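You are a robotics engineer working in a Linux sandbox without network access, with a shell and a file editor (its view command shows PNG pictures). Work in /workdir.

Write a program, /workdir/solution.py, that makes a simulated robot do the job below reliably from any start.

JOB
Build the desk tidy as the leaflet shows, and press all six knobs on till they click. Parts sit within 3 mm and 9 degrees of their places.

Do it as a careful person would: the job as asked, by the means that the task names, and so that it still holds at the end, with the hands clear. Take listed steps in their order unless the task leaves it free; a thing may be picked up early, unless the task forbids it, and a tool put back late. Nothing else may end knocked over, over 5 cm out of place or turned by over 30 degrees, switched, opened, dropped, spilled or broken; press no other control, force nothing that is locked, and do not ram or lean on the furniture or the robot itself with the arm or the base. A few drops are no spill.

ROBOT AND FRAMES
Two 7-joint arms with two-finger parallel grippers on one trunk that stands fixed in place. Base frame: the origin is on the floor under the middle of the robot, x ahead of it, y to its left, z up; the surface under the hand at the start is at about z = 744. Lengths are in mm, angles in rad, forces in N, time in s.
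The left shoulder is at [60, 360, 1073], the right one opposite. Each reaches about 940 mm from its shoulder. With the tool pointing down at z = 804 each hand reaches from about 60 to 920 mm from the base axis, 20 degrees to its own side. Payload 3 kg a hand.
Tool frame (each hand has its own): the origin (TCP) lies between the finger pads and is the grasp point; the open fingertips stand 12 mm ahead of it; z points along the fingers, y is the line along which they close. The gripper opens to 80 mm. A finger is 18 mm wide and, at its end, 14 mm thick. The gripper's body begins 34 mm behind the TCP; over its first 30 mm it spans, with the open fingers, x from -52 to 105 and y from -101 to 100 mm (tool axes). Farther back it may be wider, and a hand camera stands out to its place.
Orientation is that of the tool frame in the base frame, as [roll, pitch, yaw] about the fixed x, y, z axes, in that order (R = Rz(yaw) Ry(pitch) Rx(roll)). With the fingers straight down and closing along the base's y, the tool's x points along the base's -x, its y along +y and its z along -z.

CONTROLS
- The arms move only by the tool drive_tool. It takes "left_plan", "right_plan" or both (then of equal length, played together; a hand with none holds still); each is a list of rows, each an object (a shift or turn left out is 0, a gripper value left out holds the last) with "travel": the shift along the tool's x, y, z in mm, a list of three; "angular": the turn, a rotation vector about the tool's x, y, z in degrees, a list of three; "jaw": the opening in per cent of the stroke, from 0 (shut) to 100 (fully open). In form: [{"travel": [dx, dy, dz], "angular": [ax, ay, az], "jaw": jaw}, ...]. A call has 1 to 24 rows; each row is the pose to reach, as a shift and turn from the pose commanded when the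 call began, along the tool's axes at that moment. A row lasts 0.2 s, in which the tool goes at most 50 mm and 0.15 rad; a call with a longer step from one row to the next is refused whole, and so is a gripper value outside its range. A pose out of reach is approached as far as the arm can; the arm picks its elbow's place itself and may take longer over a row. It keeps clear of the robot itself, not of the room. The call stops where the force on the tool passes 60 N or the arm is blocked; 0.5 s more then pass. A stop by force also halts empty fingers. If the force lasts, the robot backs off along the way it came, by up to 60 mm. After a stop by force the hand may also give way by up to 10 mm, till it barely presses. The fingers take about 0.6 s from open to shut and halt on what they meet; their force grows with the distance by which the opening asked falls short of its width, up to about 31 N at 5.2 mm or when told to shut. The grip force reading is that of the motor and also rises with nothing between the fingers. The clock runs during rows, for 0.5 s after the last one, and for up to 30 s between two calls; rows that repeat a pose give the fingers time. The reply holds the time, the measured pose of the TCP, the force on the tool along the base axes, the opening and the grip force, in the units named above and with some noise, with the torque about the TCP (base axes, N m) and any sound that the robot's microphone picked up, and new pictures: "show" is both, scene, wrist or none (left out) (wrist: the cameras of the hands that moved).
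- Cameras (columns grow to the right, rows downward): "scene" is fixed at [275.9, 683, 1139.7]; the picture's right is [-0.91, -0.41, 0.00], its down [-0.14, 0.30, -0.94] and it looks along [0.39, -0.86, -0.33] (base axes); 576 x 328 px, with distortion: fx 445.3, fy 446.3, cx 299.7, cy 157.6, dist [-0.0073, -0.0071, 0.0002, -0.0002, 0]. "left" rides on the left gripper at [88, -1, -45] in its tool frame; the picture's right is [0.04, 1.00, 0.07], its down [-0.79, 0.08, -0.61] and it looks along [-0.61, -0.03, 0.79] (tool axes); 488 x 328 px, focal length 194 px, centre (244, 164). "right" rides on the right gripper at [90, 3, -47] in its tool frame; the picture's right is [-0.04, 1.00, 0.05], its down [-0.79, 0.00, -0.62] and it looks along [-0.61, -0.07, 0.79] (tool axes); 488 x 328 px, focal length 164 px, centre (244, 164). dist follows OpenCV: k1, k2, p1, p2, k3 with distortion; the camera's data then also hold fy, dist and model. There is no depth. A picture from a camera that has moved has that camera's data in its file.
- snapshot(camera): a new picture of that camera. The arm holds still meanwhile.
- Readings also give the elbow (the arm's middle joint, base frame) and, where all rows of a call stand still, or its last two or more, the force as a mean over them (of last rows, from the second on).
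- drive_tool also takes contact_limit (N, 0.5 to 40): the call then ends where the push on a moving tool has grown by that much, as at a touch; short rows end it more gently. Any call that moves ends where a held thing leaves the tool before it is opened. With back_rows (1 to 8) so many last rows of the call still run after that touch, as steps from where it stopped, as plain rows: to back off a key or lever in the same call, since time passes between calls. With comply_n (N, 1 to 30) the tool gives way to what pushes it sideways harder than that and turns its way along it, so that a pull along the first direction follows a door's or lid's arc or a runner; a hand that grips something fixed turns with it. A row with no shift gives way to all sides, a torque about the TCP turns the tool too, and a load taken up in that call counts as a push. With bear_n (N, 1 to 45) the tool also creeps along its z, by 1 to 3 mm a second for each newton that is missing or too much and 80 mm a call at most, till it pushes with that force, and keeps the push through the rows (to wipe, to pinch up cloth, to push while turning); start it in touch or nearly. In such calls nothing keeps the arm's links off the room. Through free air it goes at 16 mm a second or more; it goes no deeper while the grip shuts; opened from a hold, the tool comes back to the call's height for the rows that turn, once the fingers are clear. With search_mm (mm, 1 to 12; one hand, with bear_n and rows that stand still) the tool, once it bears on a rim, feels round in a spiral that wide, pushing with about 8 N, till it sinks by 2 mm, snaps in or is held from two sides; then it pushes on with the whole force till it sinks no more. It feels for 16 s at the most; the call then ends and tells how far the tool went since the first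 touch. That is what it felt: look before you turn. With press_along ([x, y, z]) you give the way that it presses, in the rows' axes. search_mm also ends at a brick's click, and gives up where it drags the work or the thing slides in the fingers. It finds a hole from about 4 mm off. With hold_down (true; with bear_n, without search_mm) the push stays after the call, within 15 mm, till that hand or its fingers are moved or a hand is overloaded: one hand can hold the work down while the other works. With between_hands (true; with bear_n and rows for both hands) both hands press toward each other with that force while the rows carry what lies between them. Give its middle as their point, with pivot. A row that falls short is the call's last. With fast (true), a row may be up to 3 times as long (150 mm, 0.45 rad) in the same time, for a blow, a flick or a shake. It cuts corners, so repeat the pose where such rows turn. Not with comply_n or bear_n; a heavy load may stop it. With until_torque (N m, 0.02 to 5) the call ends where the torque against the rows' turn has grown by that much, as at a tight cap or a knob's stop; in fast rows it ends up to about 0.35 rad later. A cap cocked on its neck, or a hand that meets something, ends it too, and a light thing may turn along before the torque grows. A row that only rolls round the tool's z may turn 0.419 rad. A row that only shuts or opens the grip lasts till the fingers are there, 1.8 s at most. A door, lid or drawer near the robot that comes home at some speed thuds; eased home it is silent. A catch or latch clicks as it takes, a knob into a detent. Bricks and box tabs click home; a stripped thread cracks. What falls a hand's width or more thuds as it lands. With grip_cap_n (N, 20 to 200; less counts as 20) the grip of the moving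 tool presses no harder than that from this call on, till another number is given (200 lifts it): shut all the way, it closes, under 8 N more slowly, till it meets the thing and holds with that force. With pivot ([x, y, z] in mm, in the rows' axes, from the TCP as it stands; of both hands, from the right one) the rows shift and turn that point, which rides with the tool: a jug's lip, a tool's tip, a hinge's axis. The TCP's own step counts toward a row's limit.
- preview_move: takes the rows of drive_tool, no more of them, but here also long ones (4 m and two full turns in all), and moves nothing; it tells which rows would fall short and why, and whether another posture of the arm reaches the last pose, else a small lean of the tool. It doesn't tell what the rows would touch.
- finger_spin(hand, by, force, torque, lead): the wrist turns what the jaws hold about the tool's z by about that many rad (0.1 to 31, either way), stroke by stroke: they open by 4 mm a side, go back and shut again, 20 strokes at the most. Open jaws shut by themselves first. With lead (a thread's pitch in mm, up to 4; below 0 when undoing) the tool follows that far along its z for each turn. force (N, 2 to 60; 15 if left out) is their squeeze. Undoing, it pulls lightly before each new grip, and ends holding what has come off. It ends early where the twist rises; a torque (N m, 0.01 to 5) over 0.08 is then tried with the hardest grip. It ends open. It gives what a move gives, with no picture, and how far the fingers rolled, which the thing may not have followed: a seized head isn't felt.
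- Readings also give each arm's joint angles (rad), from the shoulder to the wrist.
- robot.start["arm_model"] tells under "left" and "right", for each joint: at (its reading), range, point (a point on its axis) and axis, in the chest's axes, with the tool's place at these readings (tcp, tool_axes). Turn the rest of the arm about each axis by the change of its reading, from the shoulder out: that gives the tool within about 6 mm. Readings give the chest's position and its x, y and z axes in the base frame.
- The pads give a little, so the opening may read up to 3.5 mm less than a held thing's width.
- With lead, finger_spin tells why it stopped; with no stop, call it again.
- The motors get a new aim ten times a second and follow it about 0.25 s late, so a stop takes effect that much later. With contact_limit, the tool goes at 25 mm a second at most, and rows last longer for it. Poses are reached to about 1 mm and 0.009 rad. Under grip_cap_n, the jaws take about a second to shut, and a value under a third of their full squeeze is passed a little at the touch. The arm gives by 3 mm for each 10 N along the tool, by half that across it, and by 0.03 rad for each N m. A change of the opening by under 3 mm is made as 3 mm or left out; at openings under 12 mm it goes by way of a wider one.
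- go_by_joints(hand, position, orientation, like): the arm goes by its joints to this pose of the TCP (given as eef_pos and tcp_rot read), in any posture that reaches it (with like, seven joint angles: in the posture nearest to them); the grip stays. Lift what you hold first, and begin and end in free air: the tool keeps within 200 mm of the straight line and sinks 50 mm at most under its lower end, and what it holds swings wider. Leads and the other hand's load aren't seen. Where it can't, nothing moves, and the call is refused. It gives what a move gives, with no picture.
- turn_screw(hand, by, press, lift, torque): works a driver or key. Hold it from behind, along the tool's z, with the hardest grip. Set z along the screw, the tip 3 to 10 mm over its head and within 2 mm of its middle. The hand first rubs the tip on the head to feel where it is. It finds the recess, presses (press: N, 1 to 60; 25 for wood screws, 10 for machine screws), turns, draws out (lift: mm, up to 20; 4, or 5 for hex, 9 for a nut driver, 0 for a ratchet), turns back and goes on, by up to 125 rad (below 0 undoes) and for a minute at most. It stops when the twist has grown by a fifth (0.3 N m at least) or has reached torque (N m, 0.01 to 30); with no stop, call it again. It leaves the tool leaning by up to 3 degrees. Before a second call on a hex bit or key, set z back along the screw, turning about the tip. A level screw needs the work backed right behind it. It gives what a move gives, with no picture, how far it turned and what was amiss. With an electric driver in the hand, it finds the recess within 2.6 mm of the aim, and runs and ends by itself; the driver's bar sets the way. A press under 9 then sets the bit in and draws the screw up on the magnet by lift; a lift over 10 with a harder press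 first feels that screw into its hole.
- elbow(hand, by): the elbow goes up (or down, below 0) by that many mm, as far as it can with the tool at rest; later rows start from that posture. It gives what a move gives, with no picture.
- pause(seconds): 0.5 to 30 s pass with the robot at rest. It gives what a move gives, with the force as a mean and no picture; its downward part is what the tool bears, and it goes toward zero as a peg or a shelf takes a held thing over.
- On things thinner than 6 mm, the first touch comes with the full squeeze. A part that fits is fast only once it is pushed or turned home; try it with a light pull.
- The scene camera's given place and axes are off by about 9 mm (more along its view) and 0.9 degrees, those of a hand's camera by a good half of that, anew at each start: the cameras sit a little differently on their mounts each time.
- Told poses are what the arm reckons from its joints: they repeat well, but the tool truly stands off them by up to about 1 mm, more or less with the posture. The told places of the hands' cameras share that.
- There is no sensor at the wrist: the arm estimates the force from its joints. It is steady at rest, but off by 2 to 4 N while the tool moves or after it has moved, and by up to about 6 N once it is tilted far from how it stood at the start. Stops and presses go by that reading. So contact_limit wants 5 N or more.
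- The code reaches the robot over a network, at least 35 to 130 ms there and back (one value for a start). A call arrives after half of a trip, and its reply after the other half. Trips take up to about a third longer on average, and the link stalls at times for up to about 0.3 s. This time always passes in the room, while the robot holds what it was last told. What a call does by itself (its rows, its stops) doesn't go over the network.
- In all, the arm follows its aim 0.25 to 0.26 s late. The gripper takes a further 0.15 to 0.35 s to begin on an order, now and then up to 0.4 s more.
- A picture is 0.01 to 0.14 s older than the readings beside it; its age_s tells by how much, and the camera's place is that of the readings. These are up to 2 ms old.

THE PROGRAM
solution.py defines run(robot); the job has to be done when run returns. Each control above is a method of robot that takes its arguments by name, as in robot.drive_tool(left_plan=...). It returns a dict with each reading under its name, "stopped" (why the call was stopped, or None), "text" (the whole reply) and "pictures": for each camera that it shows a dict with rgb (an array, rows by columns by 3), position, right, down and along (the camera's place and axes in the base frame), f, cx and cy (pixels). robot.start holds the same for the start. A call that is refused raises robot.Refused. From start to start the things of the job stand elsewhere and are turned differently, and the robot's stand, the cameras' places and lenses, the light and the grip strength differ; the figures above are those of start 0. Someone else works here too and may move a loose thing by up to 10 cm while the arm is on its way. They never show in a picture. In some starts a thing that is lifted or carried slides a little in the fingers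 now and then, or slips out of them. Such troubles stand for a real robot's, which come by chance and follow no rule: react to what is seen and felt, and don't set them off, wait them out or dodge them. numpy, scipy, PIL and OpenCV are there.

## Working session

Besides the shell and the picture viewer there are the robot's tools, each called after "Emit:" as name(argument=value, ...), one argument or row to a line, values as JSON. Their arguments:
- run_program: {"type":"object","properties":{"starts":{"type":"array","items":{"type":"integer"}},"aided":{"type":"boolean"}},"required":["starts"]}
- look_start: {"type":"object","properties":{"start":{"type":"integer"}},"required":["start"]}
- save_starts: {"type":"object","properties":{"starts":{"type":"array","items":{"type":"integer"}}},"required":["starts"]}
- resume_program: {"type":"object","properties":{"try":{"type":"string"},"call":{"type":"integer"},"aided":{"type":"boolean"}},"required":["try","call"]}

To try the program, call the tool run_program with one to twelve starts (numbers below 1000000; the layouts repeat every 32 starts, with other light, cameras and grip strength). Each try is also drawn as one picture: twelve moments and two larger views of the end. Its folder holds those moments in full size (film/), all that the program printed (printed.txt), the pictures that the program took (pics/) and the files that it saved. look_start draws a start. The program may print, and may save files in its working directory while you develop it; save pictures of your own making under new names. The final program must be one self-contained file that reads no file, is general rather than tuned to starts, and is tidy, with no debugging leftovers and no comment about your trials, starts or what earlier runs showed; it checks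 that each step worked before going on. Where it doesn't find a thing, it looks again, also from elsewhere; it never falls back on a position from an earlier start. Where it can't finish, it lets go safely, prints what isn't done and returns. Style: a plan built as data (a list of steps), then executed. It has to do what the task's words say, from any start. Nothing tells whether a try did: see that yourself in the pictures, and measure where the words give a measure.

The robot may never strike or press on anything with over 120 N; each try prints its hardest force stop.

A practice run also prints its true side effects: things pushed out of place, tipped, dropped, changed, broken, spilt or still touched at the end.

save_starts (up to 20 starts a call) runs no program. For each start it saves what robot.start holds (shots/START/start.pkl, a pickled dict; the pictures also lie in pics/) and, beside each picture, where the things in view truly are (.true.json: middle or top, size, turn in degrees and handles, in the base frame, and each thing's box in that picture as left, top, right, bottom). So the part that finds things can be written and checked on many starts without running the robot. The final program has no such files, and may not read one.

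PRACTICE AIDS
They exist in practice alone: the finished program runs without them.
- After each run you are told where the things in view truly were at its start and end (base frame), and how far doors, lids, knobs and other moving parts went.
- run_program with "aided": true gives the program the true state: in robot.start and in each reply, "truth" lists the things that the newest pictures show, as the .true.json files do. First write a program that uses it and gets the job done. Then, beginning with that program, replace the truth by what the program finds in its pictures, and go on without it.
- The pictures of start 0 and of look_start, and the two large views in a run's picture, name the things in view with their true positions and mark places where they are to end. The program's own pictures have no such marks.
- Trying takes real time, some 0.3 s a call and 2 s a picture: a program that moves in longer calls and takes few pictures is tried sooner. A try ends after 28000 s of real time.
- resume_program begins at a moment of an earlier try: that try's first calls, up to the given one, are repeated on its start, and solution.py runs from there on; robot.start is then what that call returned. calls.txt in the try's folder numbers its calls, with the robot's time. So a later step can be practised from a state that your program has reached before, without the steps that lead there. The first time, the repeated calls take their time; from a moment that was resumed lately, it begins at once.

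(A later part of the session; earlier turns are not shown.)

View /workdir/v/m0.png

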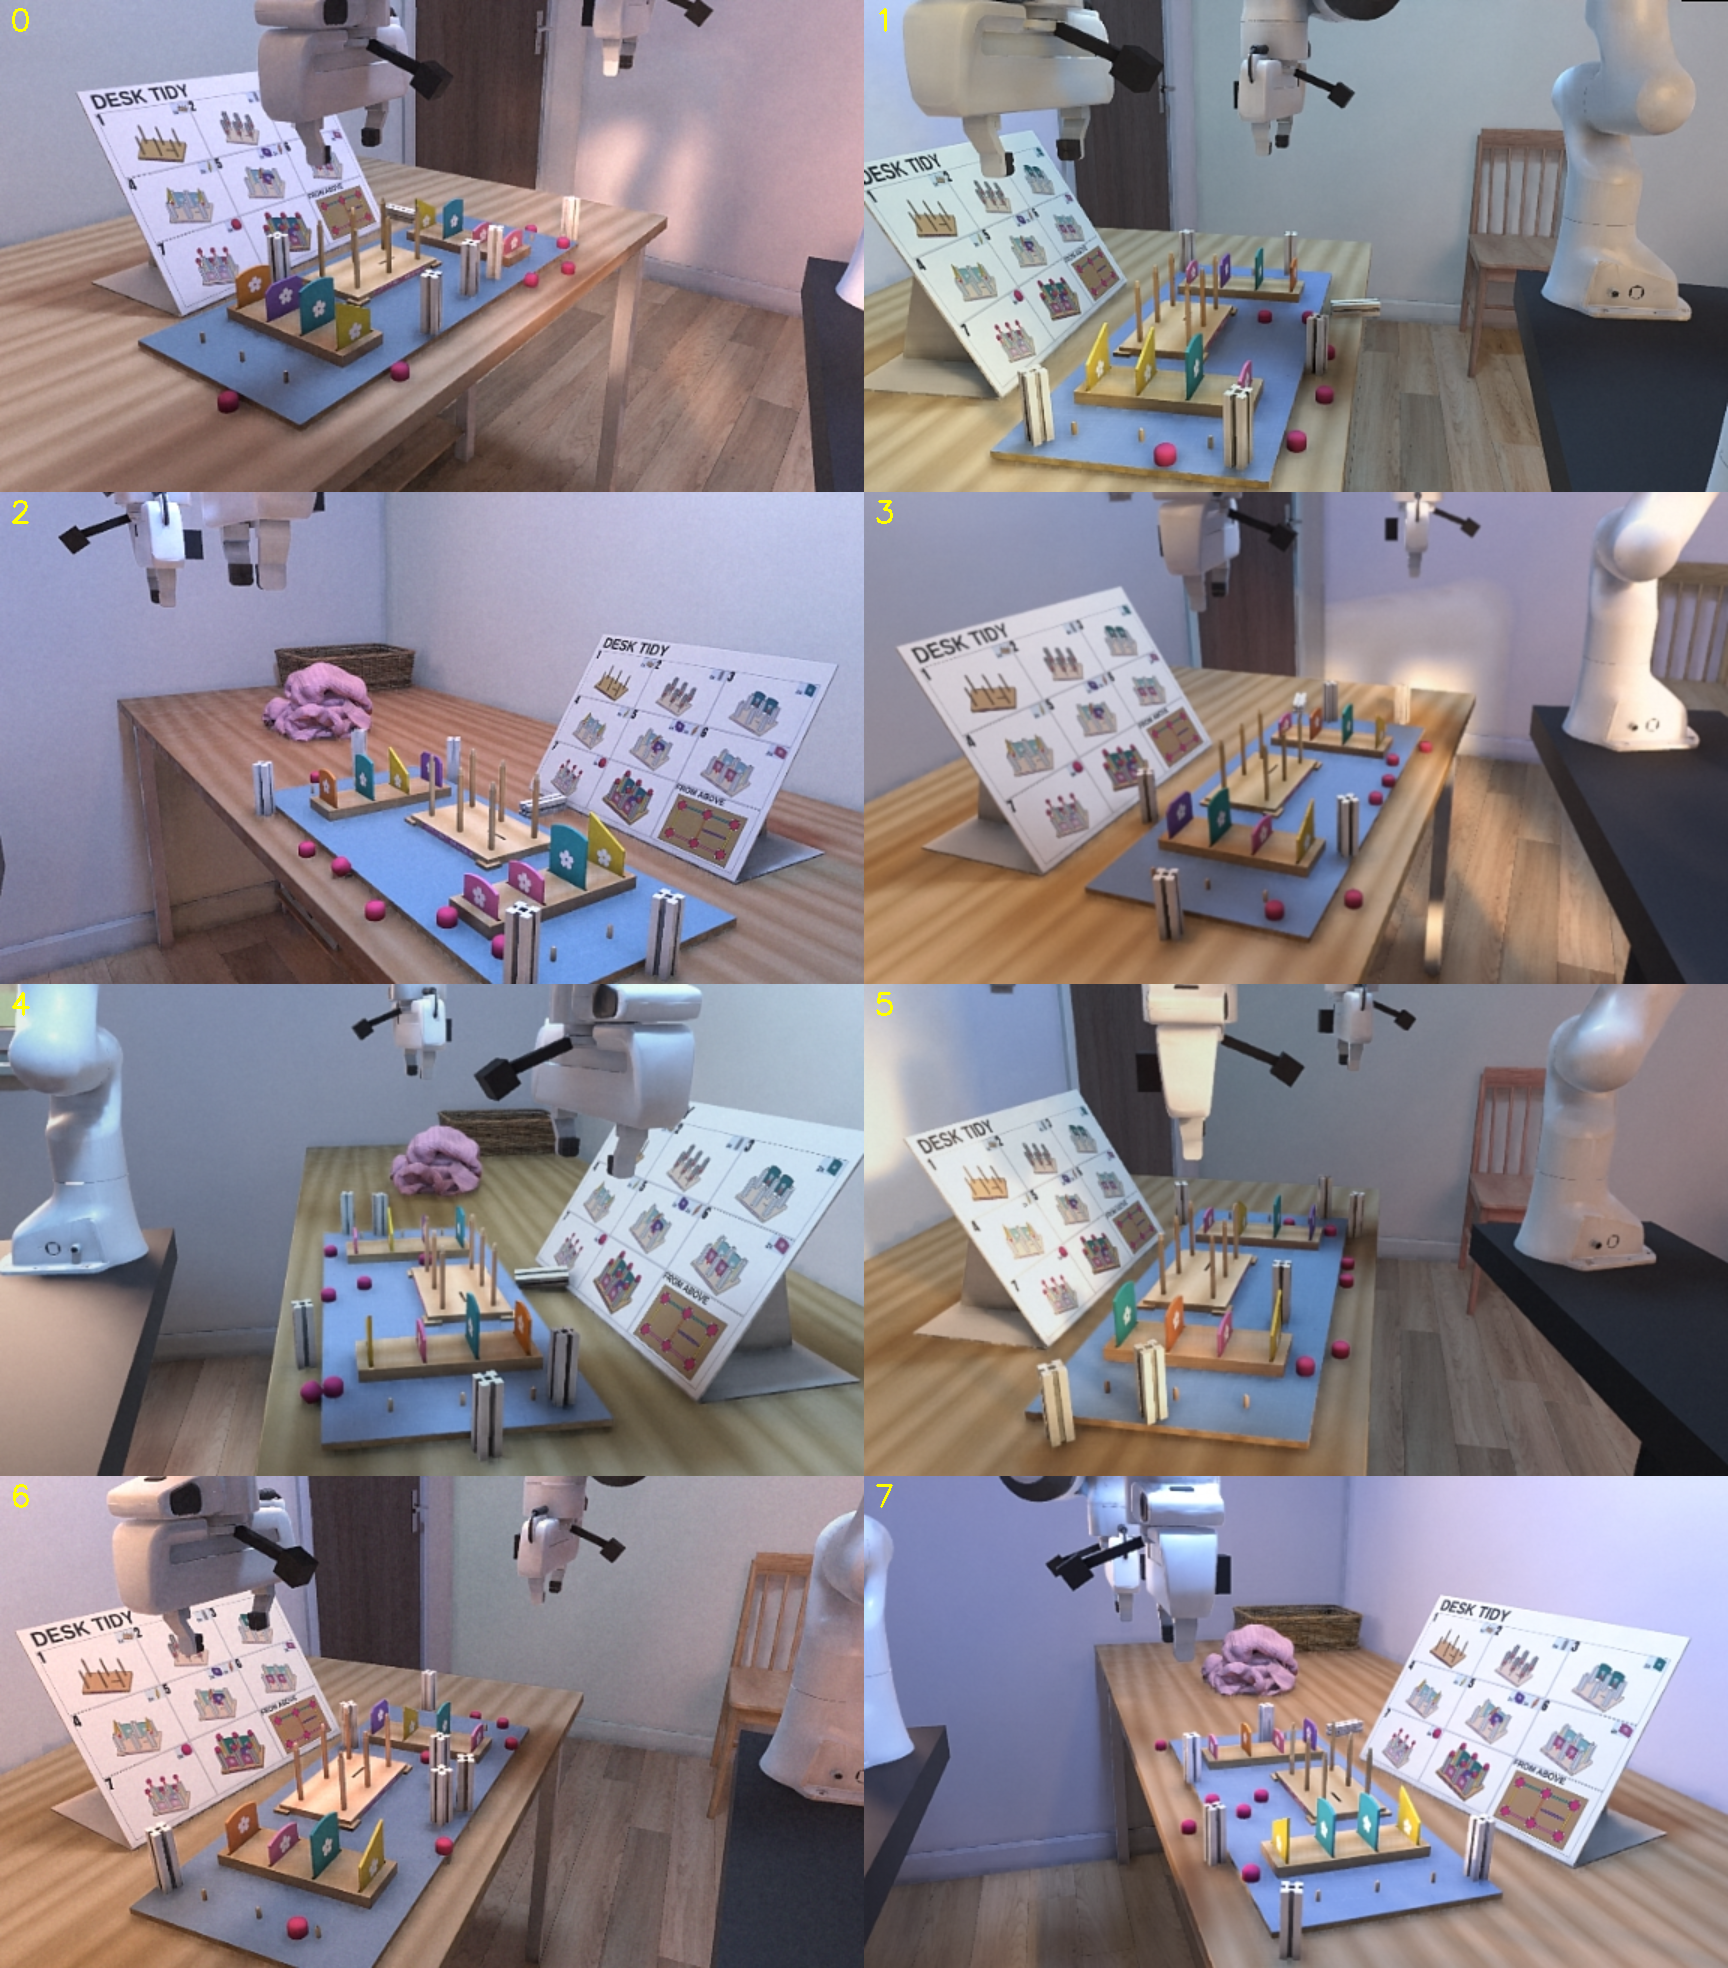

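View /workdir/v/m1.png

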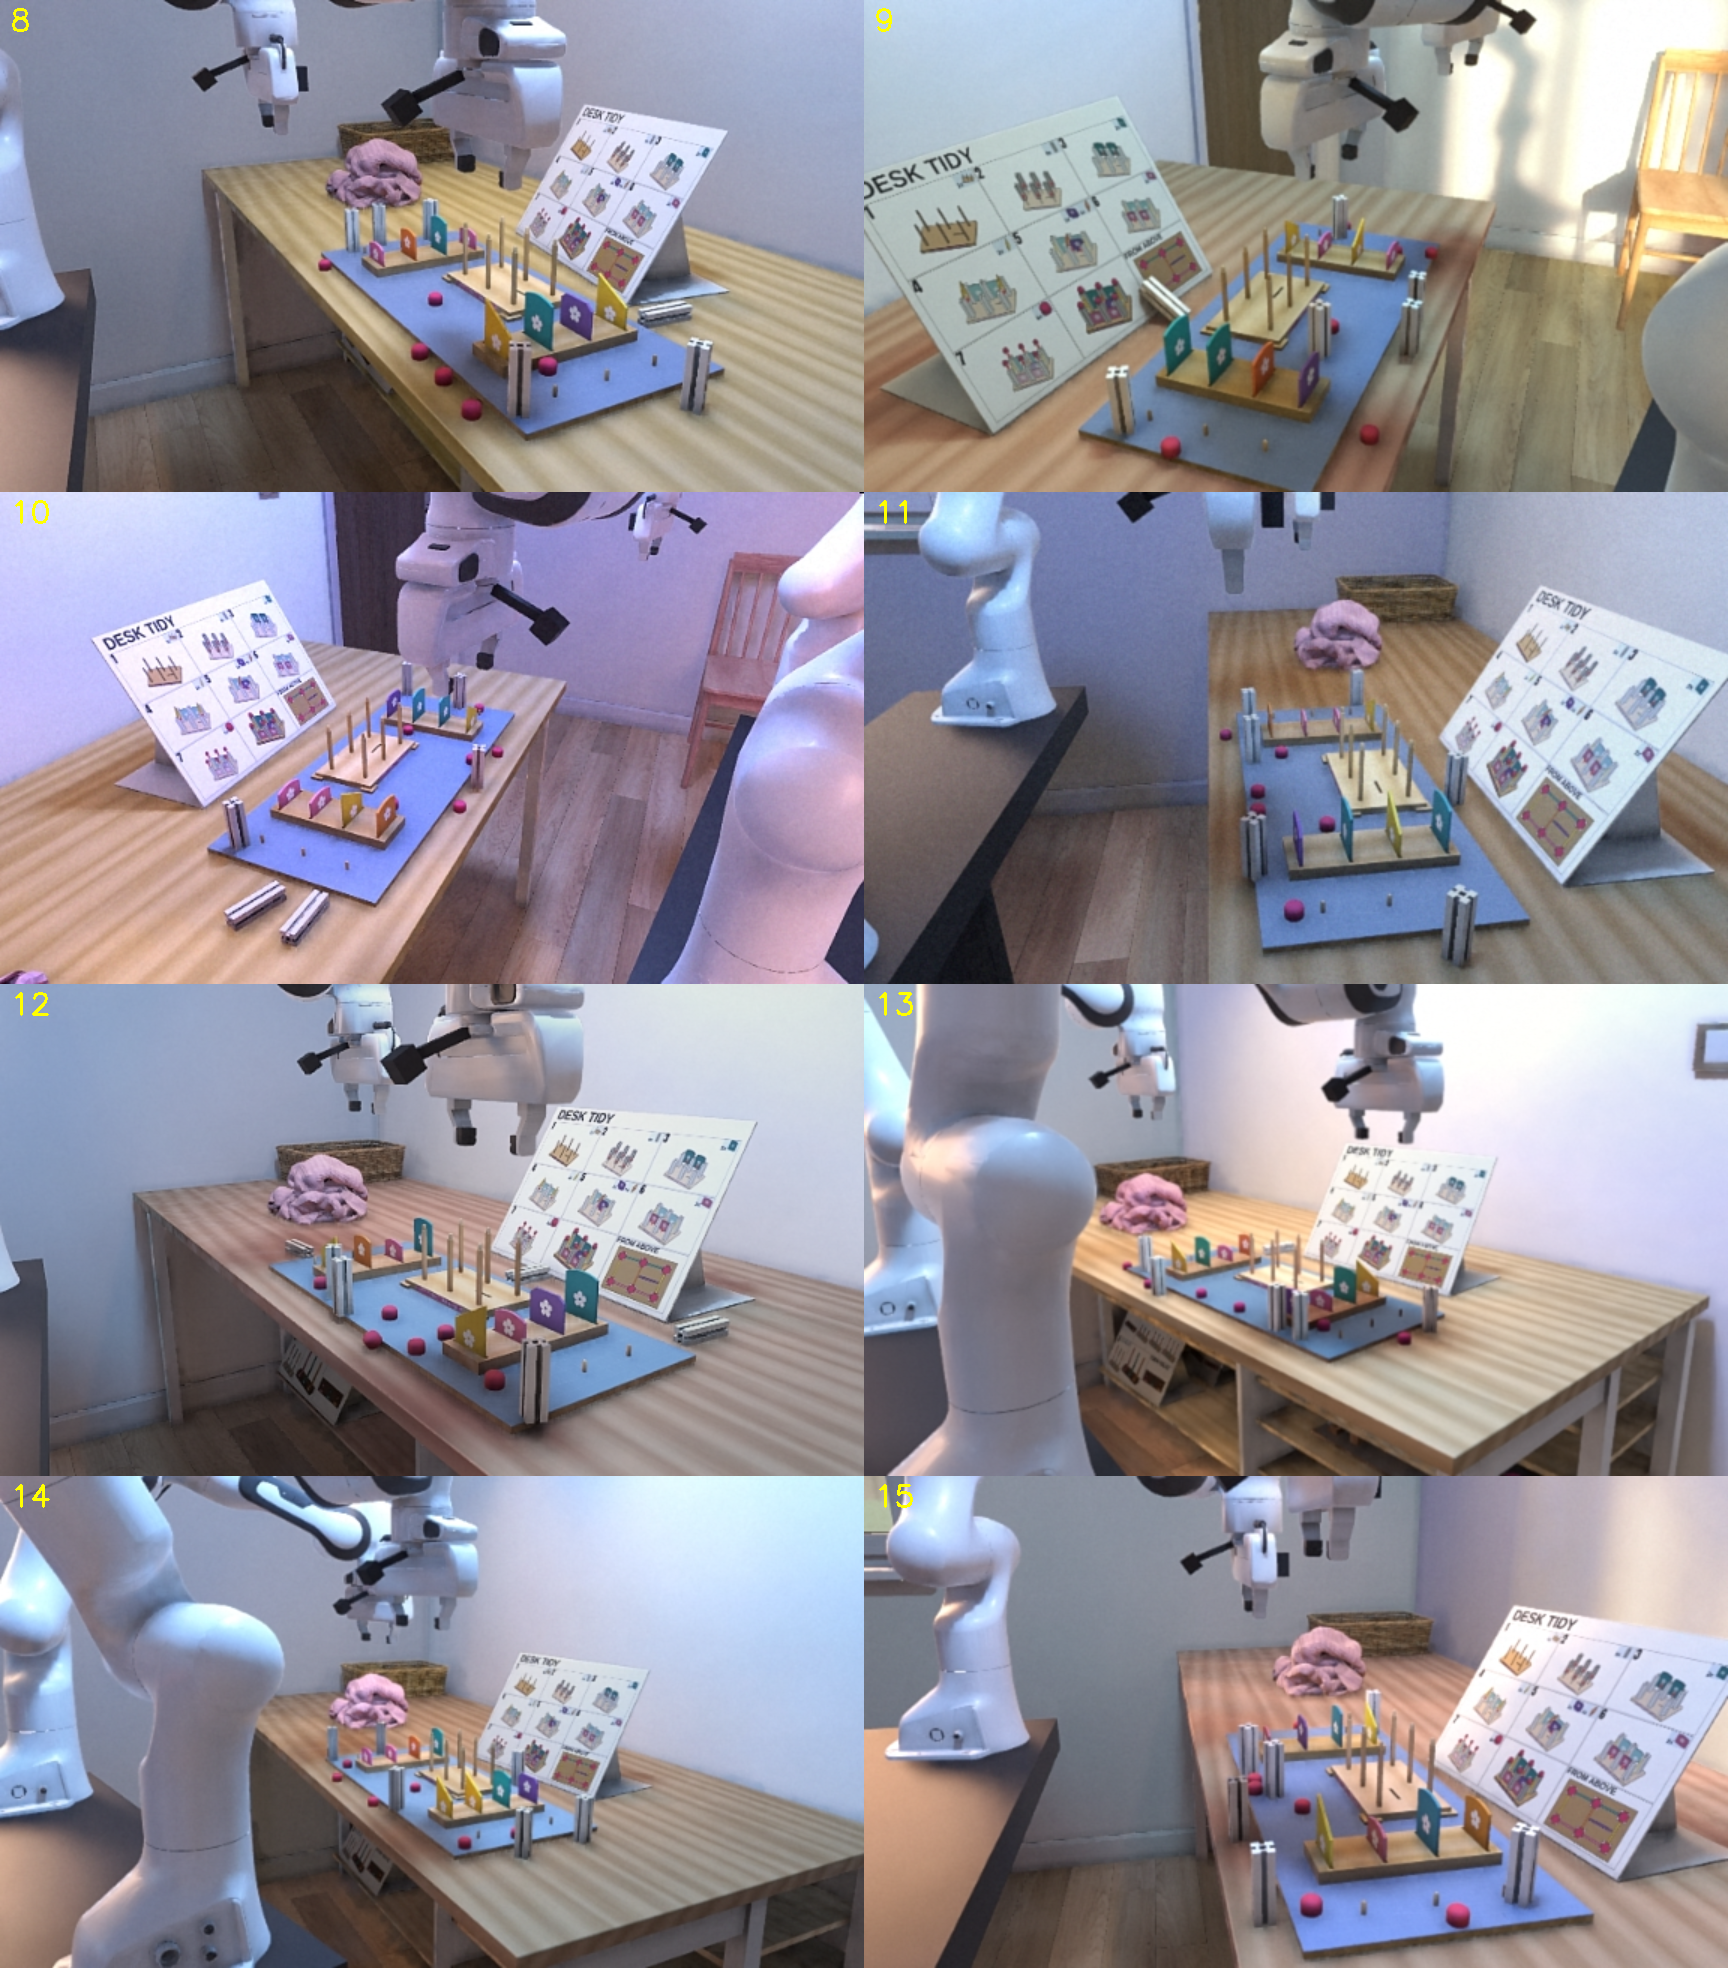

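View /workdir/v/m2.png

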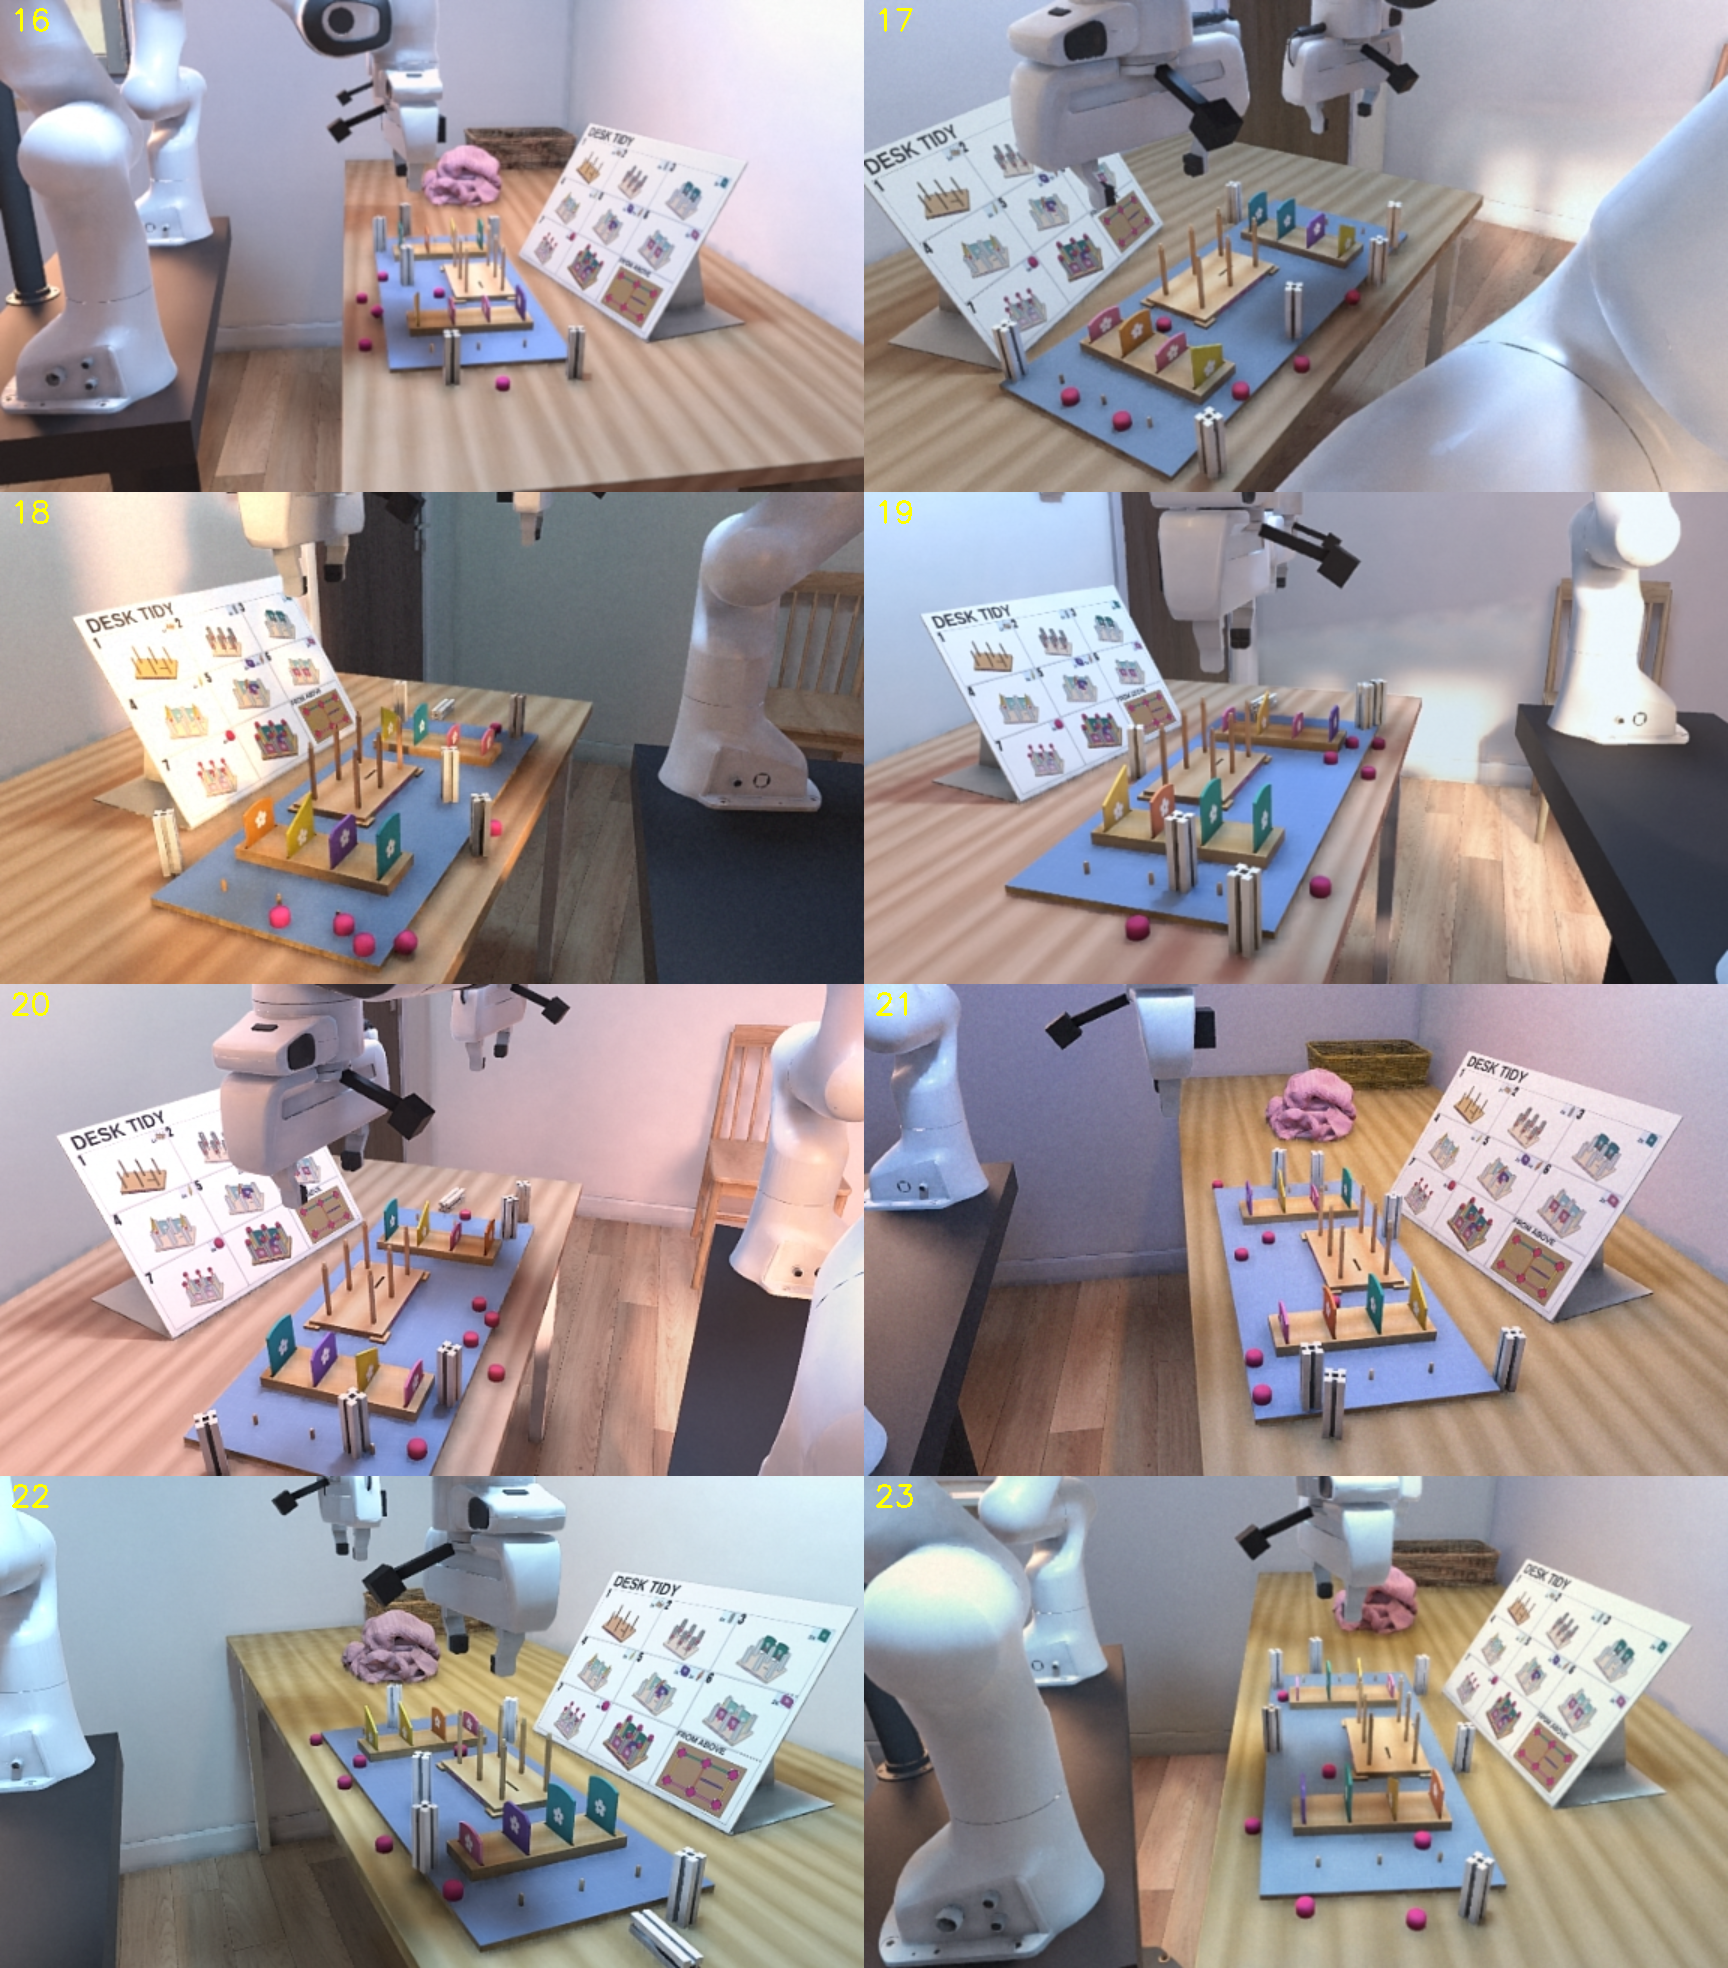

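View /workdir/v/m3.png

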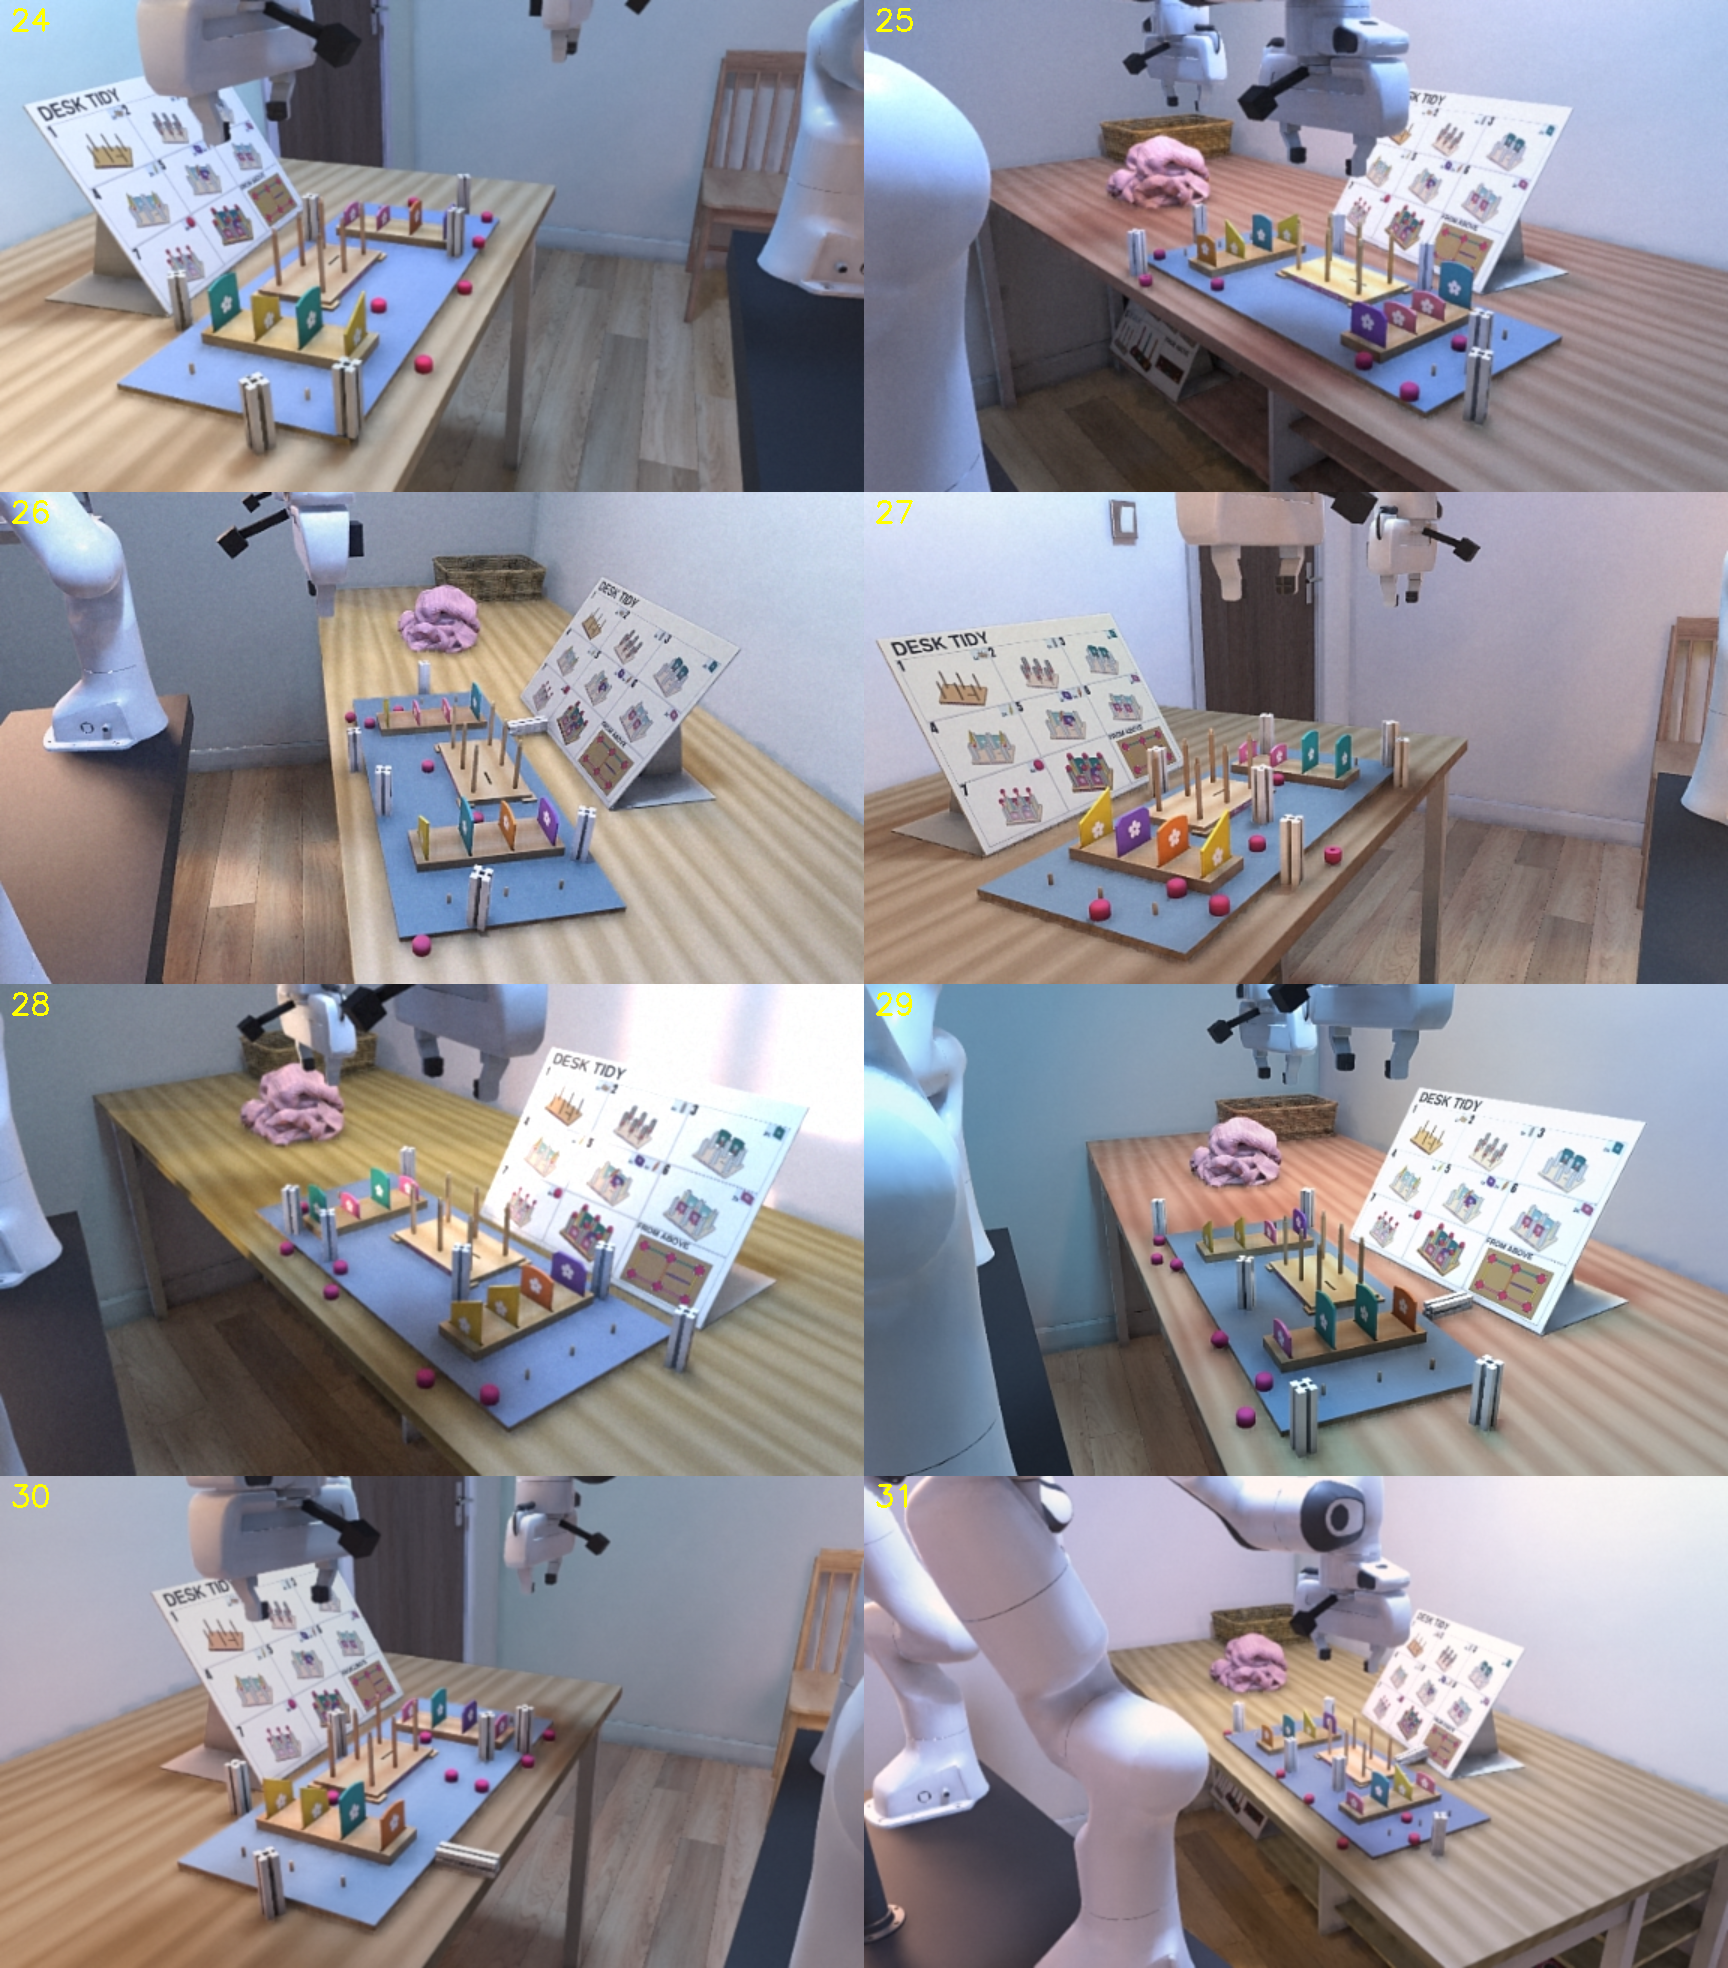

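```bash
cd /workdir; cat > lib0.py <<'E'
import numpy as np, cv2, pickle, time, json
from scipy.spatial.transform import Rotation as Ro
def rpy(r): return Ro.from_euler('xyz',r).as_matrix()
def Rz(a): return Ro.from_rotvec([0,0,a]).as_matrix()
def Ry(a): return Ro.from_rotvec([0,a,0]).as_matrix()
def Rx(a): return Ro.from_rotvec([a,0,0]).as_matrix()
DOWN=np.diag([-1.,1,-1])
D=np.radians
class Bot:
    def __init__(s,robot):
        s.r=robot; s.last=robot.start; s.shots=[]
    def pose(s,h): return np.array(s.last[h+'_eef_pos'],float), rpy(s.last[h+'_tcp_rot'])
    def rows(s,h,p,R,jaw=None,step=45,turn=0.14):
        p0,R0=s.pose(h)
        d=R0.T@(np.array(p,float)-p0); w=Ro.from_matrix(R0.T@R).as_rotvec()
        n=int(max(1,np.ceil(np.linalg.norm(d)/step),np.ceil(np.linalg.norm(w)/turn)))
        rows=[dict(travel=list(d*i/n),angular=list(np.degrees(w)*i/n)) for i in range(1,n+1)]
        if jaw is not None:
            for r in rows: r['jaw']=jaw
        return rows
    def move(s,h,p,R,jaw=None,step=45,**k):
        for _ in range(4):
            rows=s.rows(h,p,R,jaw,step)
            s.last=s.r.drive_tool(**{h+'_plan':rows[:24]},**k)
            if len(rows)<=24 or s.last['stopped']: break
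        return s.last
    def snap(s,c):
        r=s.r.snapshot(camera=c); s.shots.append((c,r)); return r
E
cat lib0.py > solution.py; cat >> solution.py <<'E'
def run(robot):
    b=Bot(robot)
    print(robot.start.get('truth'))
    t=time.time()
    yaw=D(-10)
    b.move('right',[400,-400,1050],DOWN)
    print(b.last['text']); print(b.last.keys())
    for p,tilt in [([800,-100,950],15),([860,-20,930],15),([860,-110,930],15),([850,-200,930],15),([830,-10,870],15),([830,-100,870],15),([810,-190,870],15),([800,-90,870],0),([790,-190,860],0)]:
        b.move('left',p,Rz(yaw)@Ry(-D(tilt))@DOWN)
        print(p,b.last['left_eef_pos'],b.last['stopped'],b.last['t'],time.time()-t)
        r=b.snap('left')
    print(r['text'],r.keys()); print(r.get('truth'))
    for p,tilt in [([720,-70,900],0),([740,-70,880],0),([790,-75,880],-30),([620,38,880],0),([600,38,850],0)]:
        b.move('left',p,Rz(yaw)@Ry(-D(tilt))@DOWN)
        print(p,b.last['left_eef_pos'],b.last['stopped'],b.last['t'],time.time()-t)
        r=b.snap('left')
    print(robot.preview_move(left_plan=[dict(travel=[0,-600,0]),dict(travel=[0,-600,0],angular=[0,0,170])]))
    pickle.dump(b.shots,open('shots.pkl','wb'))
E
```

```text
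(no output)
```

Emit:
run_program(
  starts=[0],
  aided=true,
)

```text
start 0: the program ran to its end; ended at 18 s after 30 calls; force stops 0; side effects: none; picture: runs/004_start0/film.png
truly, at the start (base frame, mm): grooved post middle [594.0, -81.0, 791.0], turned -87.0 degrees; grooved post middle [594.0, 38.0, 791.0], turned -84.0 degrees; grooved post middle [835.0, 16.0, 791.0], turned 171.0 degrees; grooved post middle [538.0, -378.0, 781.0], turned 52.0 degrees; grooved post middle [586.0, -150.0, 791.0], turned 108.0 degrees; grooved post middle [843.0, -339.0, 754.0], turned -60.0 degrees; teal tidy panel middle [703.0, 113.0, 792.0], turned -100.0 degrees; teal tidy panel middle [696.0, -246.0, 792.0], turned 80.0 degrees; yellow tidy panel middle [648.0, 123.0, 791.0], turned 80.0 degrees; yellow tidy panel middle [751.0, -256.0, 791.0], turned 80.0 degrees; orange tidy panel middle [813.0, 94.0, 786.0], turned 80.0 degrees; purple divider middle [758.0, 104.0, 785.0], turned -100.0 degrees; pink tidy panel middle [640.0, -236.0, 778.0], turned -100.0 degrees; pink tidy panel middle [585.0, -226.0, 778.0], turned -100.0 degrees; raspberry knob middle [531.0, -161.0, 754.0], turned 80.0 degrees; raspberry knob middle [709.0, 259.0, 752.0], turned -152.0 degrees
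truly, at the end (base frame, mm): grooved post middle [594.0, -81.0, 791.0], turned -87.0 degrees; grooved post middle [594.0, 38.0, 791.0], turned -84.0 degrees; grooved post middle [835.0, 16.0, 791.0], turned 171.0 degrees; grooved post middle [538.0, -378.0, 781.0], turned 52.0 degrees; grooved post middle [586.0, -150.0, 791.0], turned 108.0 degrees; grooved post middle [843.0, -339.0, 754.0], turned -60.0 degrees; teal tidy panel middle [703.0, 113.0, 792.0], turned -100.0 degrees; teal tidy panel middle [696.0, -246.0, 792.0], turned 80.0 degrees; yellow tidy panel middle [648.0, 123.0, 791.0], turned 80.0 degrees; yellow tidy panel middle [751.0, -256.0, 791.0], turned 80.0 degrees; orange tidy panel middle [813.0, 94.0, 786.0], turned 80.0 degrees; purple divider middle [758.0, 104.0, 785.0], turned -100.0 degrees; pink tidy panel middle [640.0, -236.0, 778.0], turned -100.0 degrees; pink tidy panel middle [585.0, -226.0, 778.0], turned -100.0 degrees; raspberry knob middle [531.0, -161.0, 754.0], turned 80.0 degrees; raspberry knob middle [709.0, 259.0, 752.0], turned -152.0 degrees
e)', 'left hand would fall short': 'row 1, 2 (row 1: the arm would meet the other arm; short by 276.0 mm and 0.0 rad; no clear posture reaches the last pose from here)', 'truth': [{'name': 'grooved post', 'centre': [594.0, -81.0, 791.0], 'size': [21.0, 21.0, 74.0], 'yaw': -87.0, 'tilt': 0, 'foot_top_z': [754.0, 828.0]}, {'name': 'grooved post', 'centre': [594.0, 38.0, 791.0], 'size': [21.0, 21.0, 74.0], 'yaw': -84.0, 'tilt': 0, 'foot_top_z': [754.0, 828.0]}, {'name': 'grooved post', 'centre': [835.0, 16.0, 791.0], 'size': [21.0, 21.0, 74.0], 'yaw': 171.0, 'tilt': 0, 'foot_top_z': [754.0, 828.0]}, {'name': 'grooved post', 'centre': [538.0, -378.0, 781.0], 'size': [21.0, 21.0, 74.0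], 'yaw': 52.0, 'tilt': 0, 'foot_top_z': [744.0, 818.0]}, {'name': 'grooved post', 'centre': [586.0, -150.0, 791.0], 'size': [21.0, 21.0, 74.0], 'yaw': 108.0, 'tilt': 0, 'foot_top_z': [754.0, 828.0]}, {'name': 'grooved post', 'centre': [843.0, -339.0, 754.0], 'size': [21.0, 21.0, 74.0], 'yaw': -60.0, 'tilt': 90, 'foot_top_z': [744.0, 765.0]}, {'name': 'teal tidy panel', 'centre': [703.0, 113.0, 792.0], 'size': [52.0, 4.0, 71.0], 'yaw': -100.0, 'tilt': 0, 'foot_top_z': [757.0, 828.0]}, {'name': 'teal tidy panel', 'centre': [696.0, -246.0, 792.0], 'size': [52.0, 4.0, 71.0], 'yaw': 80.0, 'tilt': 0, 'foot_top_z': [757.0, 828.0]}, {'name': 'yellow tidy panel', 'centre': [648.0, 123.0, 791.0], 'size': [52.0, 4.0, 69.0], 'yaw': 80.0, 'tilt': 0, 'foot_top_z': [757.0, 826.0]}, {'name': 'yellow tidy panel', 'centre': [751.0, -256.0, 791.0], 'size': [52.0, 4.0, 69.0], 'yaw': 80.0, 'tilt': 0, 'foot_top_z': [757.0, 826.0]}, {'name': 'orange tidy panel', 'centre': [813.0, 94.0, 786.0], 'size': [52.0, 4.0, 58.0], 'yaw': 80.0, 'tilt': 0, 'foot_top_z': [757.0, 815.0]}, {'name': 'purple divider', 'centre': [758.0, 104.0, 785.0], 'size': [56.0, 4.0, 56.0], 'yaw': -100.0, 'tilt': 0, 'foot_top_z': [757.0, 813.0]}, {'name': 'pink tidy panel', 'centre': [640.0, -236.0, 778.0], 'size': [52.0, 4.0, 43.0], 'yaw': -100.0, 'tilt': 0, 'foot_top_z': [757.0, 800.0]}, {'name': 'pink tidy panel', 'centre': [585.0, -226.0, 778.0], 'size': [52.0, 4.0, 43.0], 'yaw': -100.0, 'tilt': 0, 'foot_top_z': [757.0, 800.0]}, {'name': 'raspberry knob', 'centre': [531.0, -161.0, 754.0], 'size': [21.0, 21.0, 16.0], 'yaw': 80.0, 'tilt': 87, 'foot_top_z': [744.0, 765.0]}, {'name': 'raspberry knob', 'centre': [709.0, 259.0, 752.0], 'size': [21.0, 21.0, 16.0], 'yaw': -152.0, 'tilt': 0, 'foot_top_z': [744.0, 760.0]}], 'pictures':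 {}}
```

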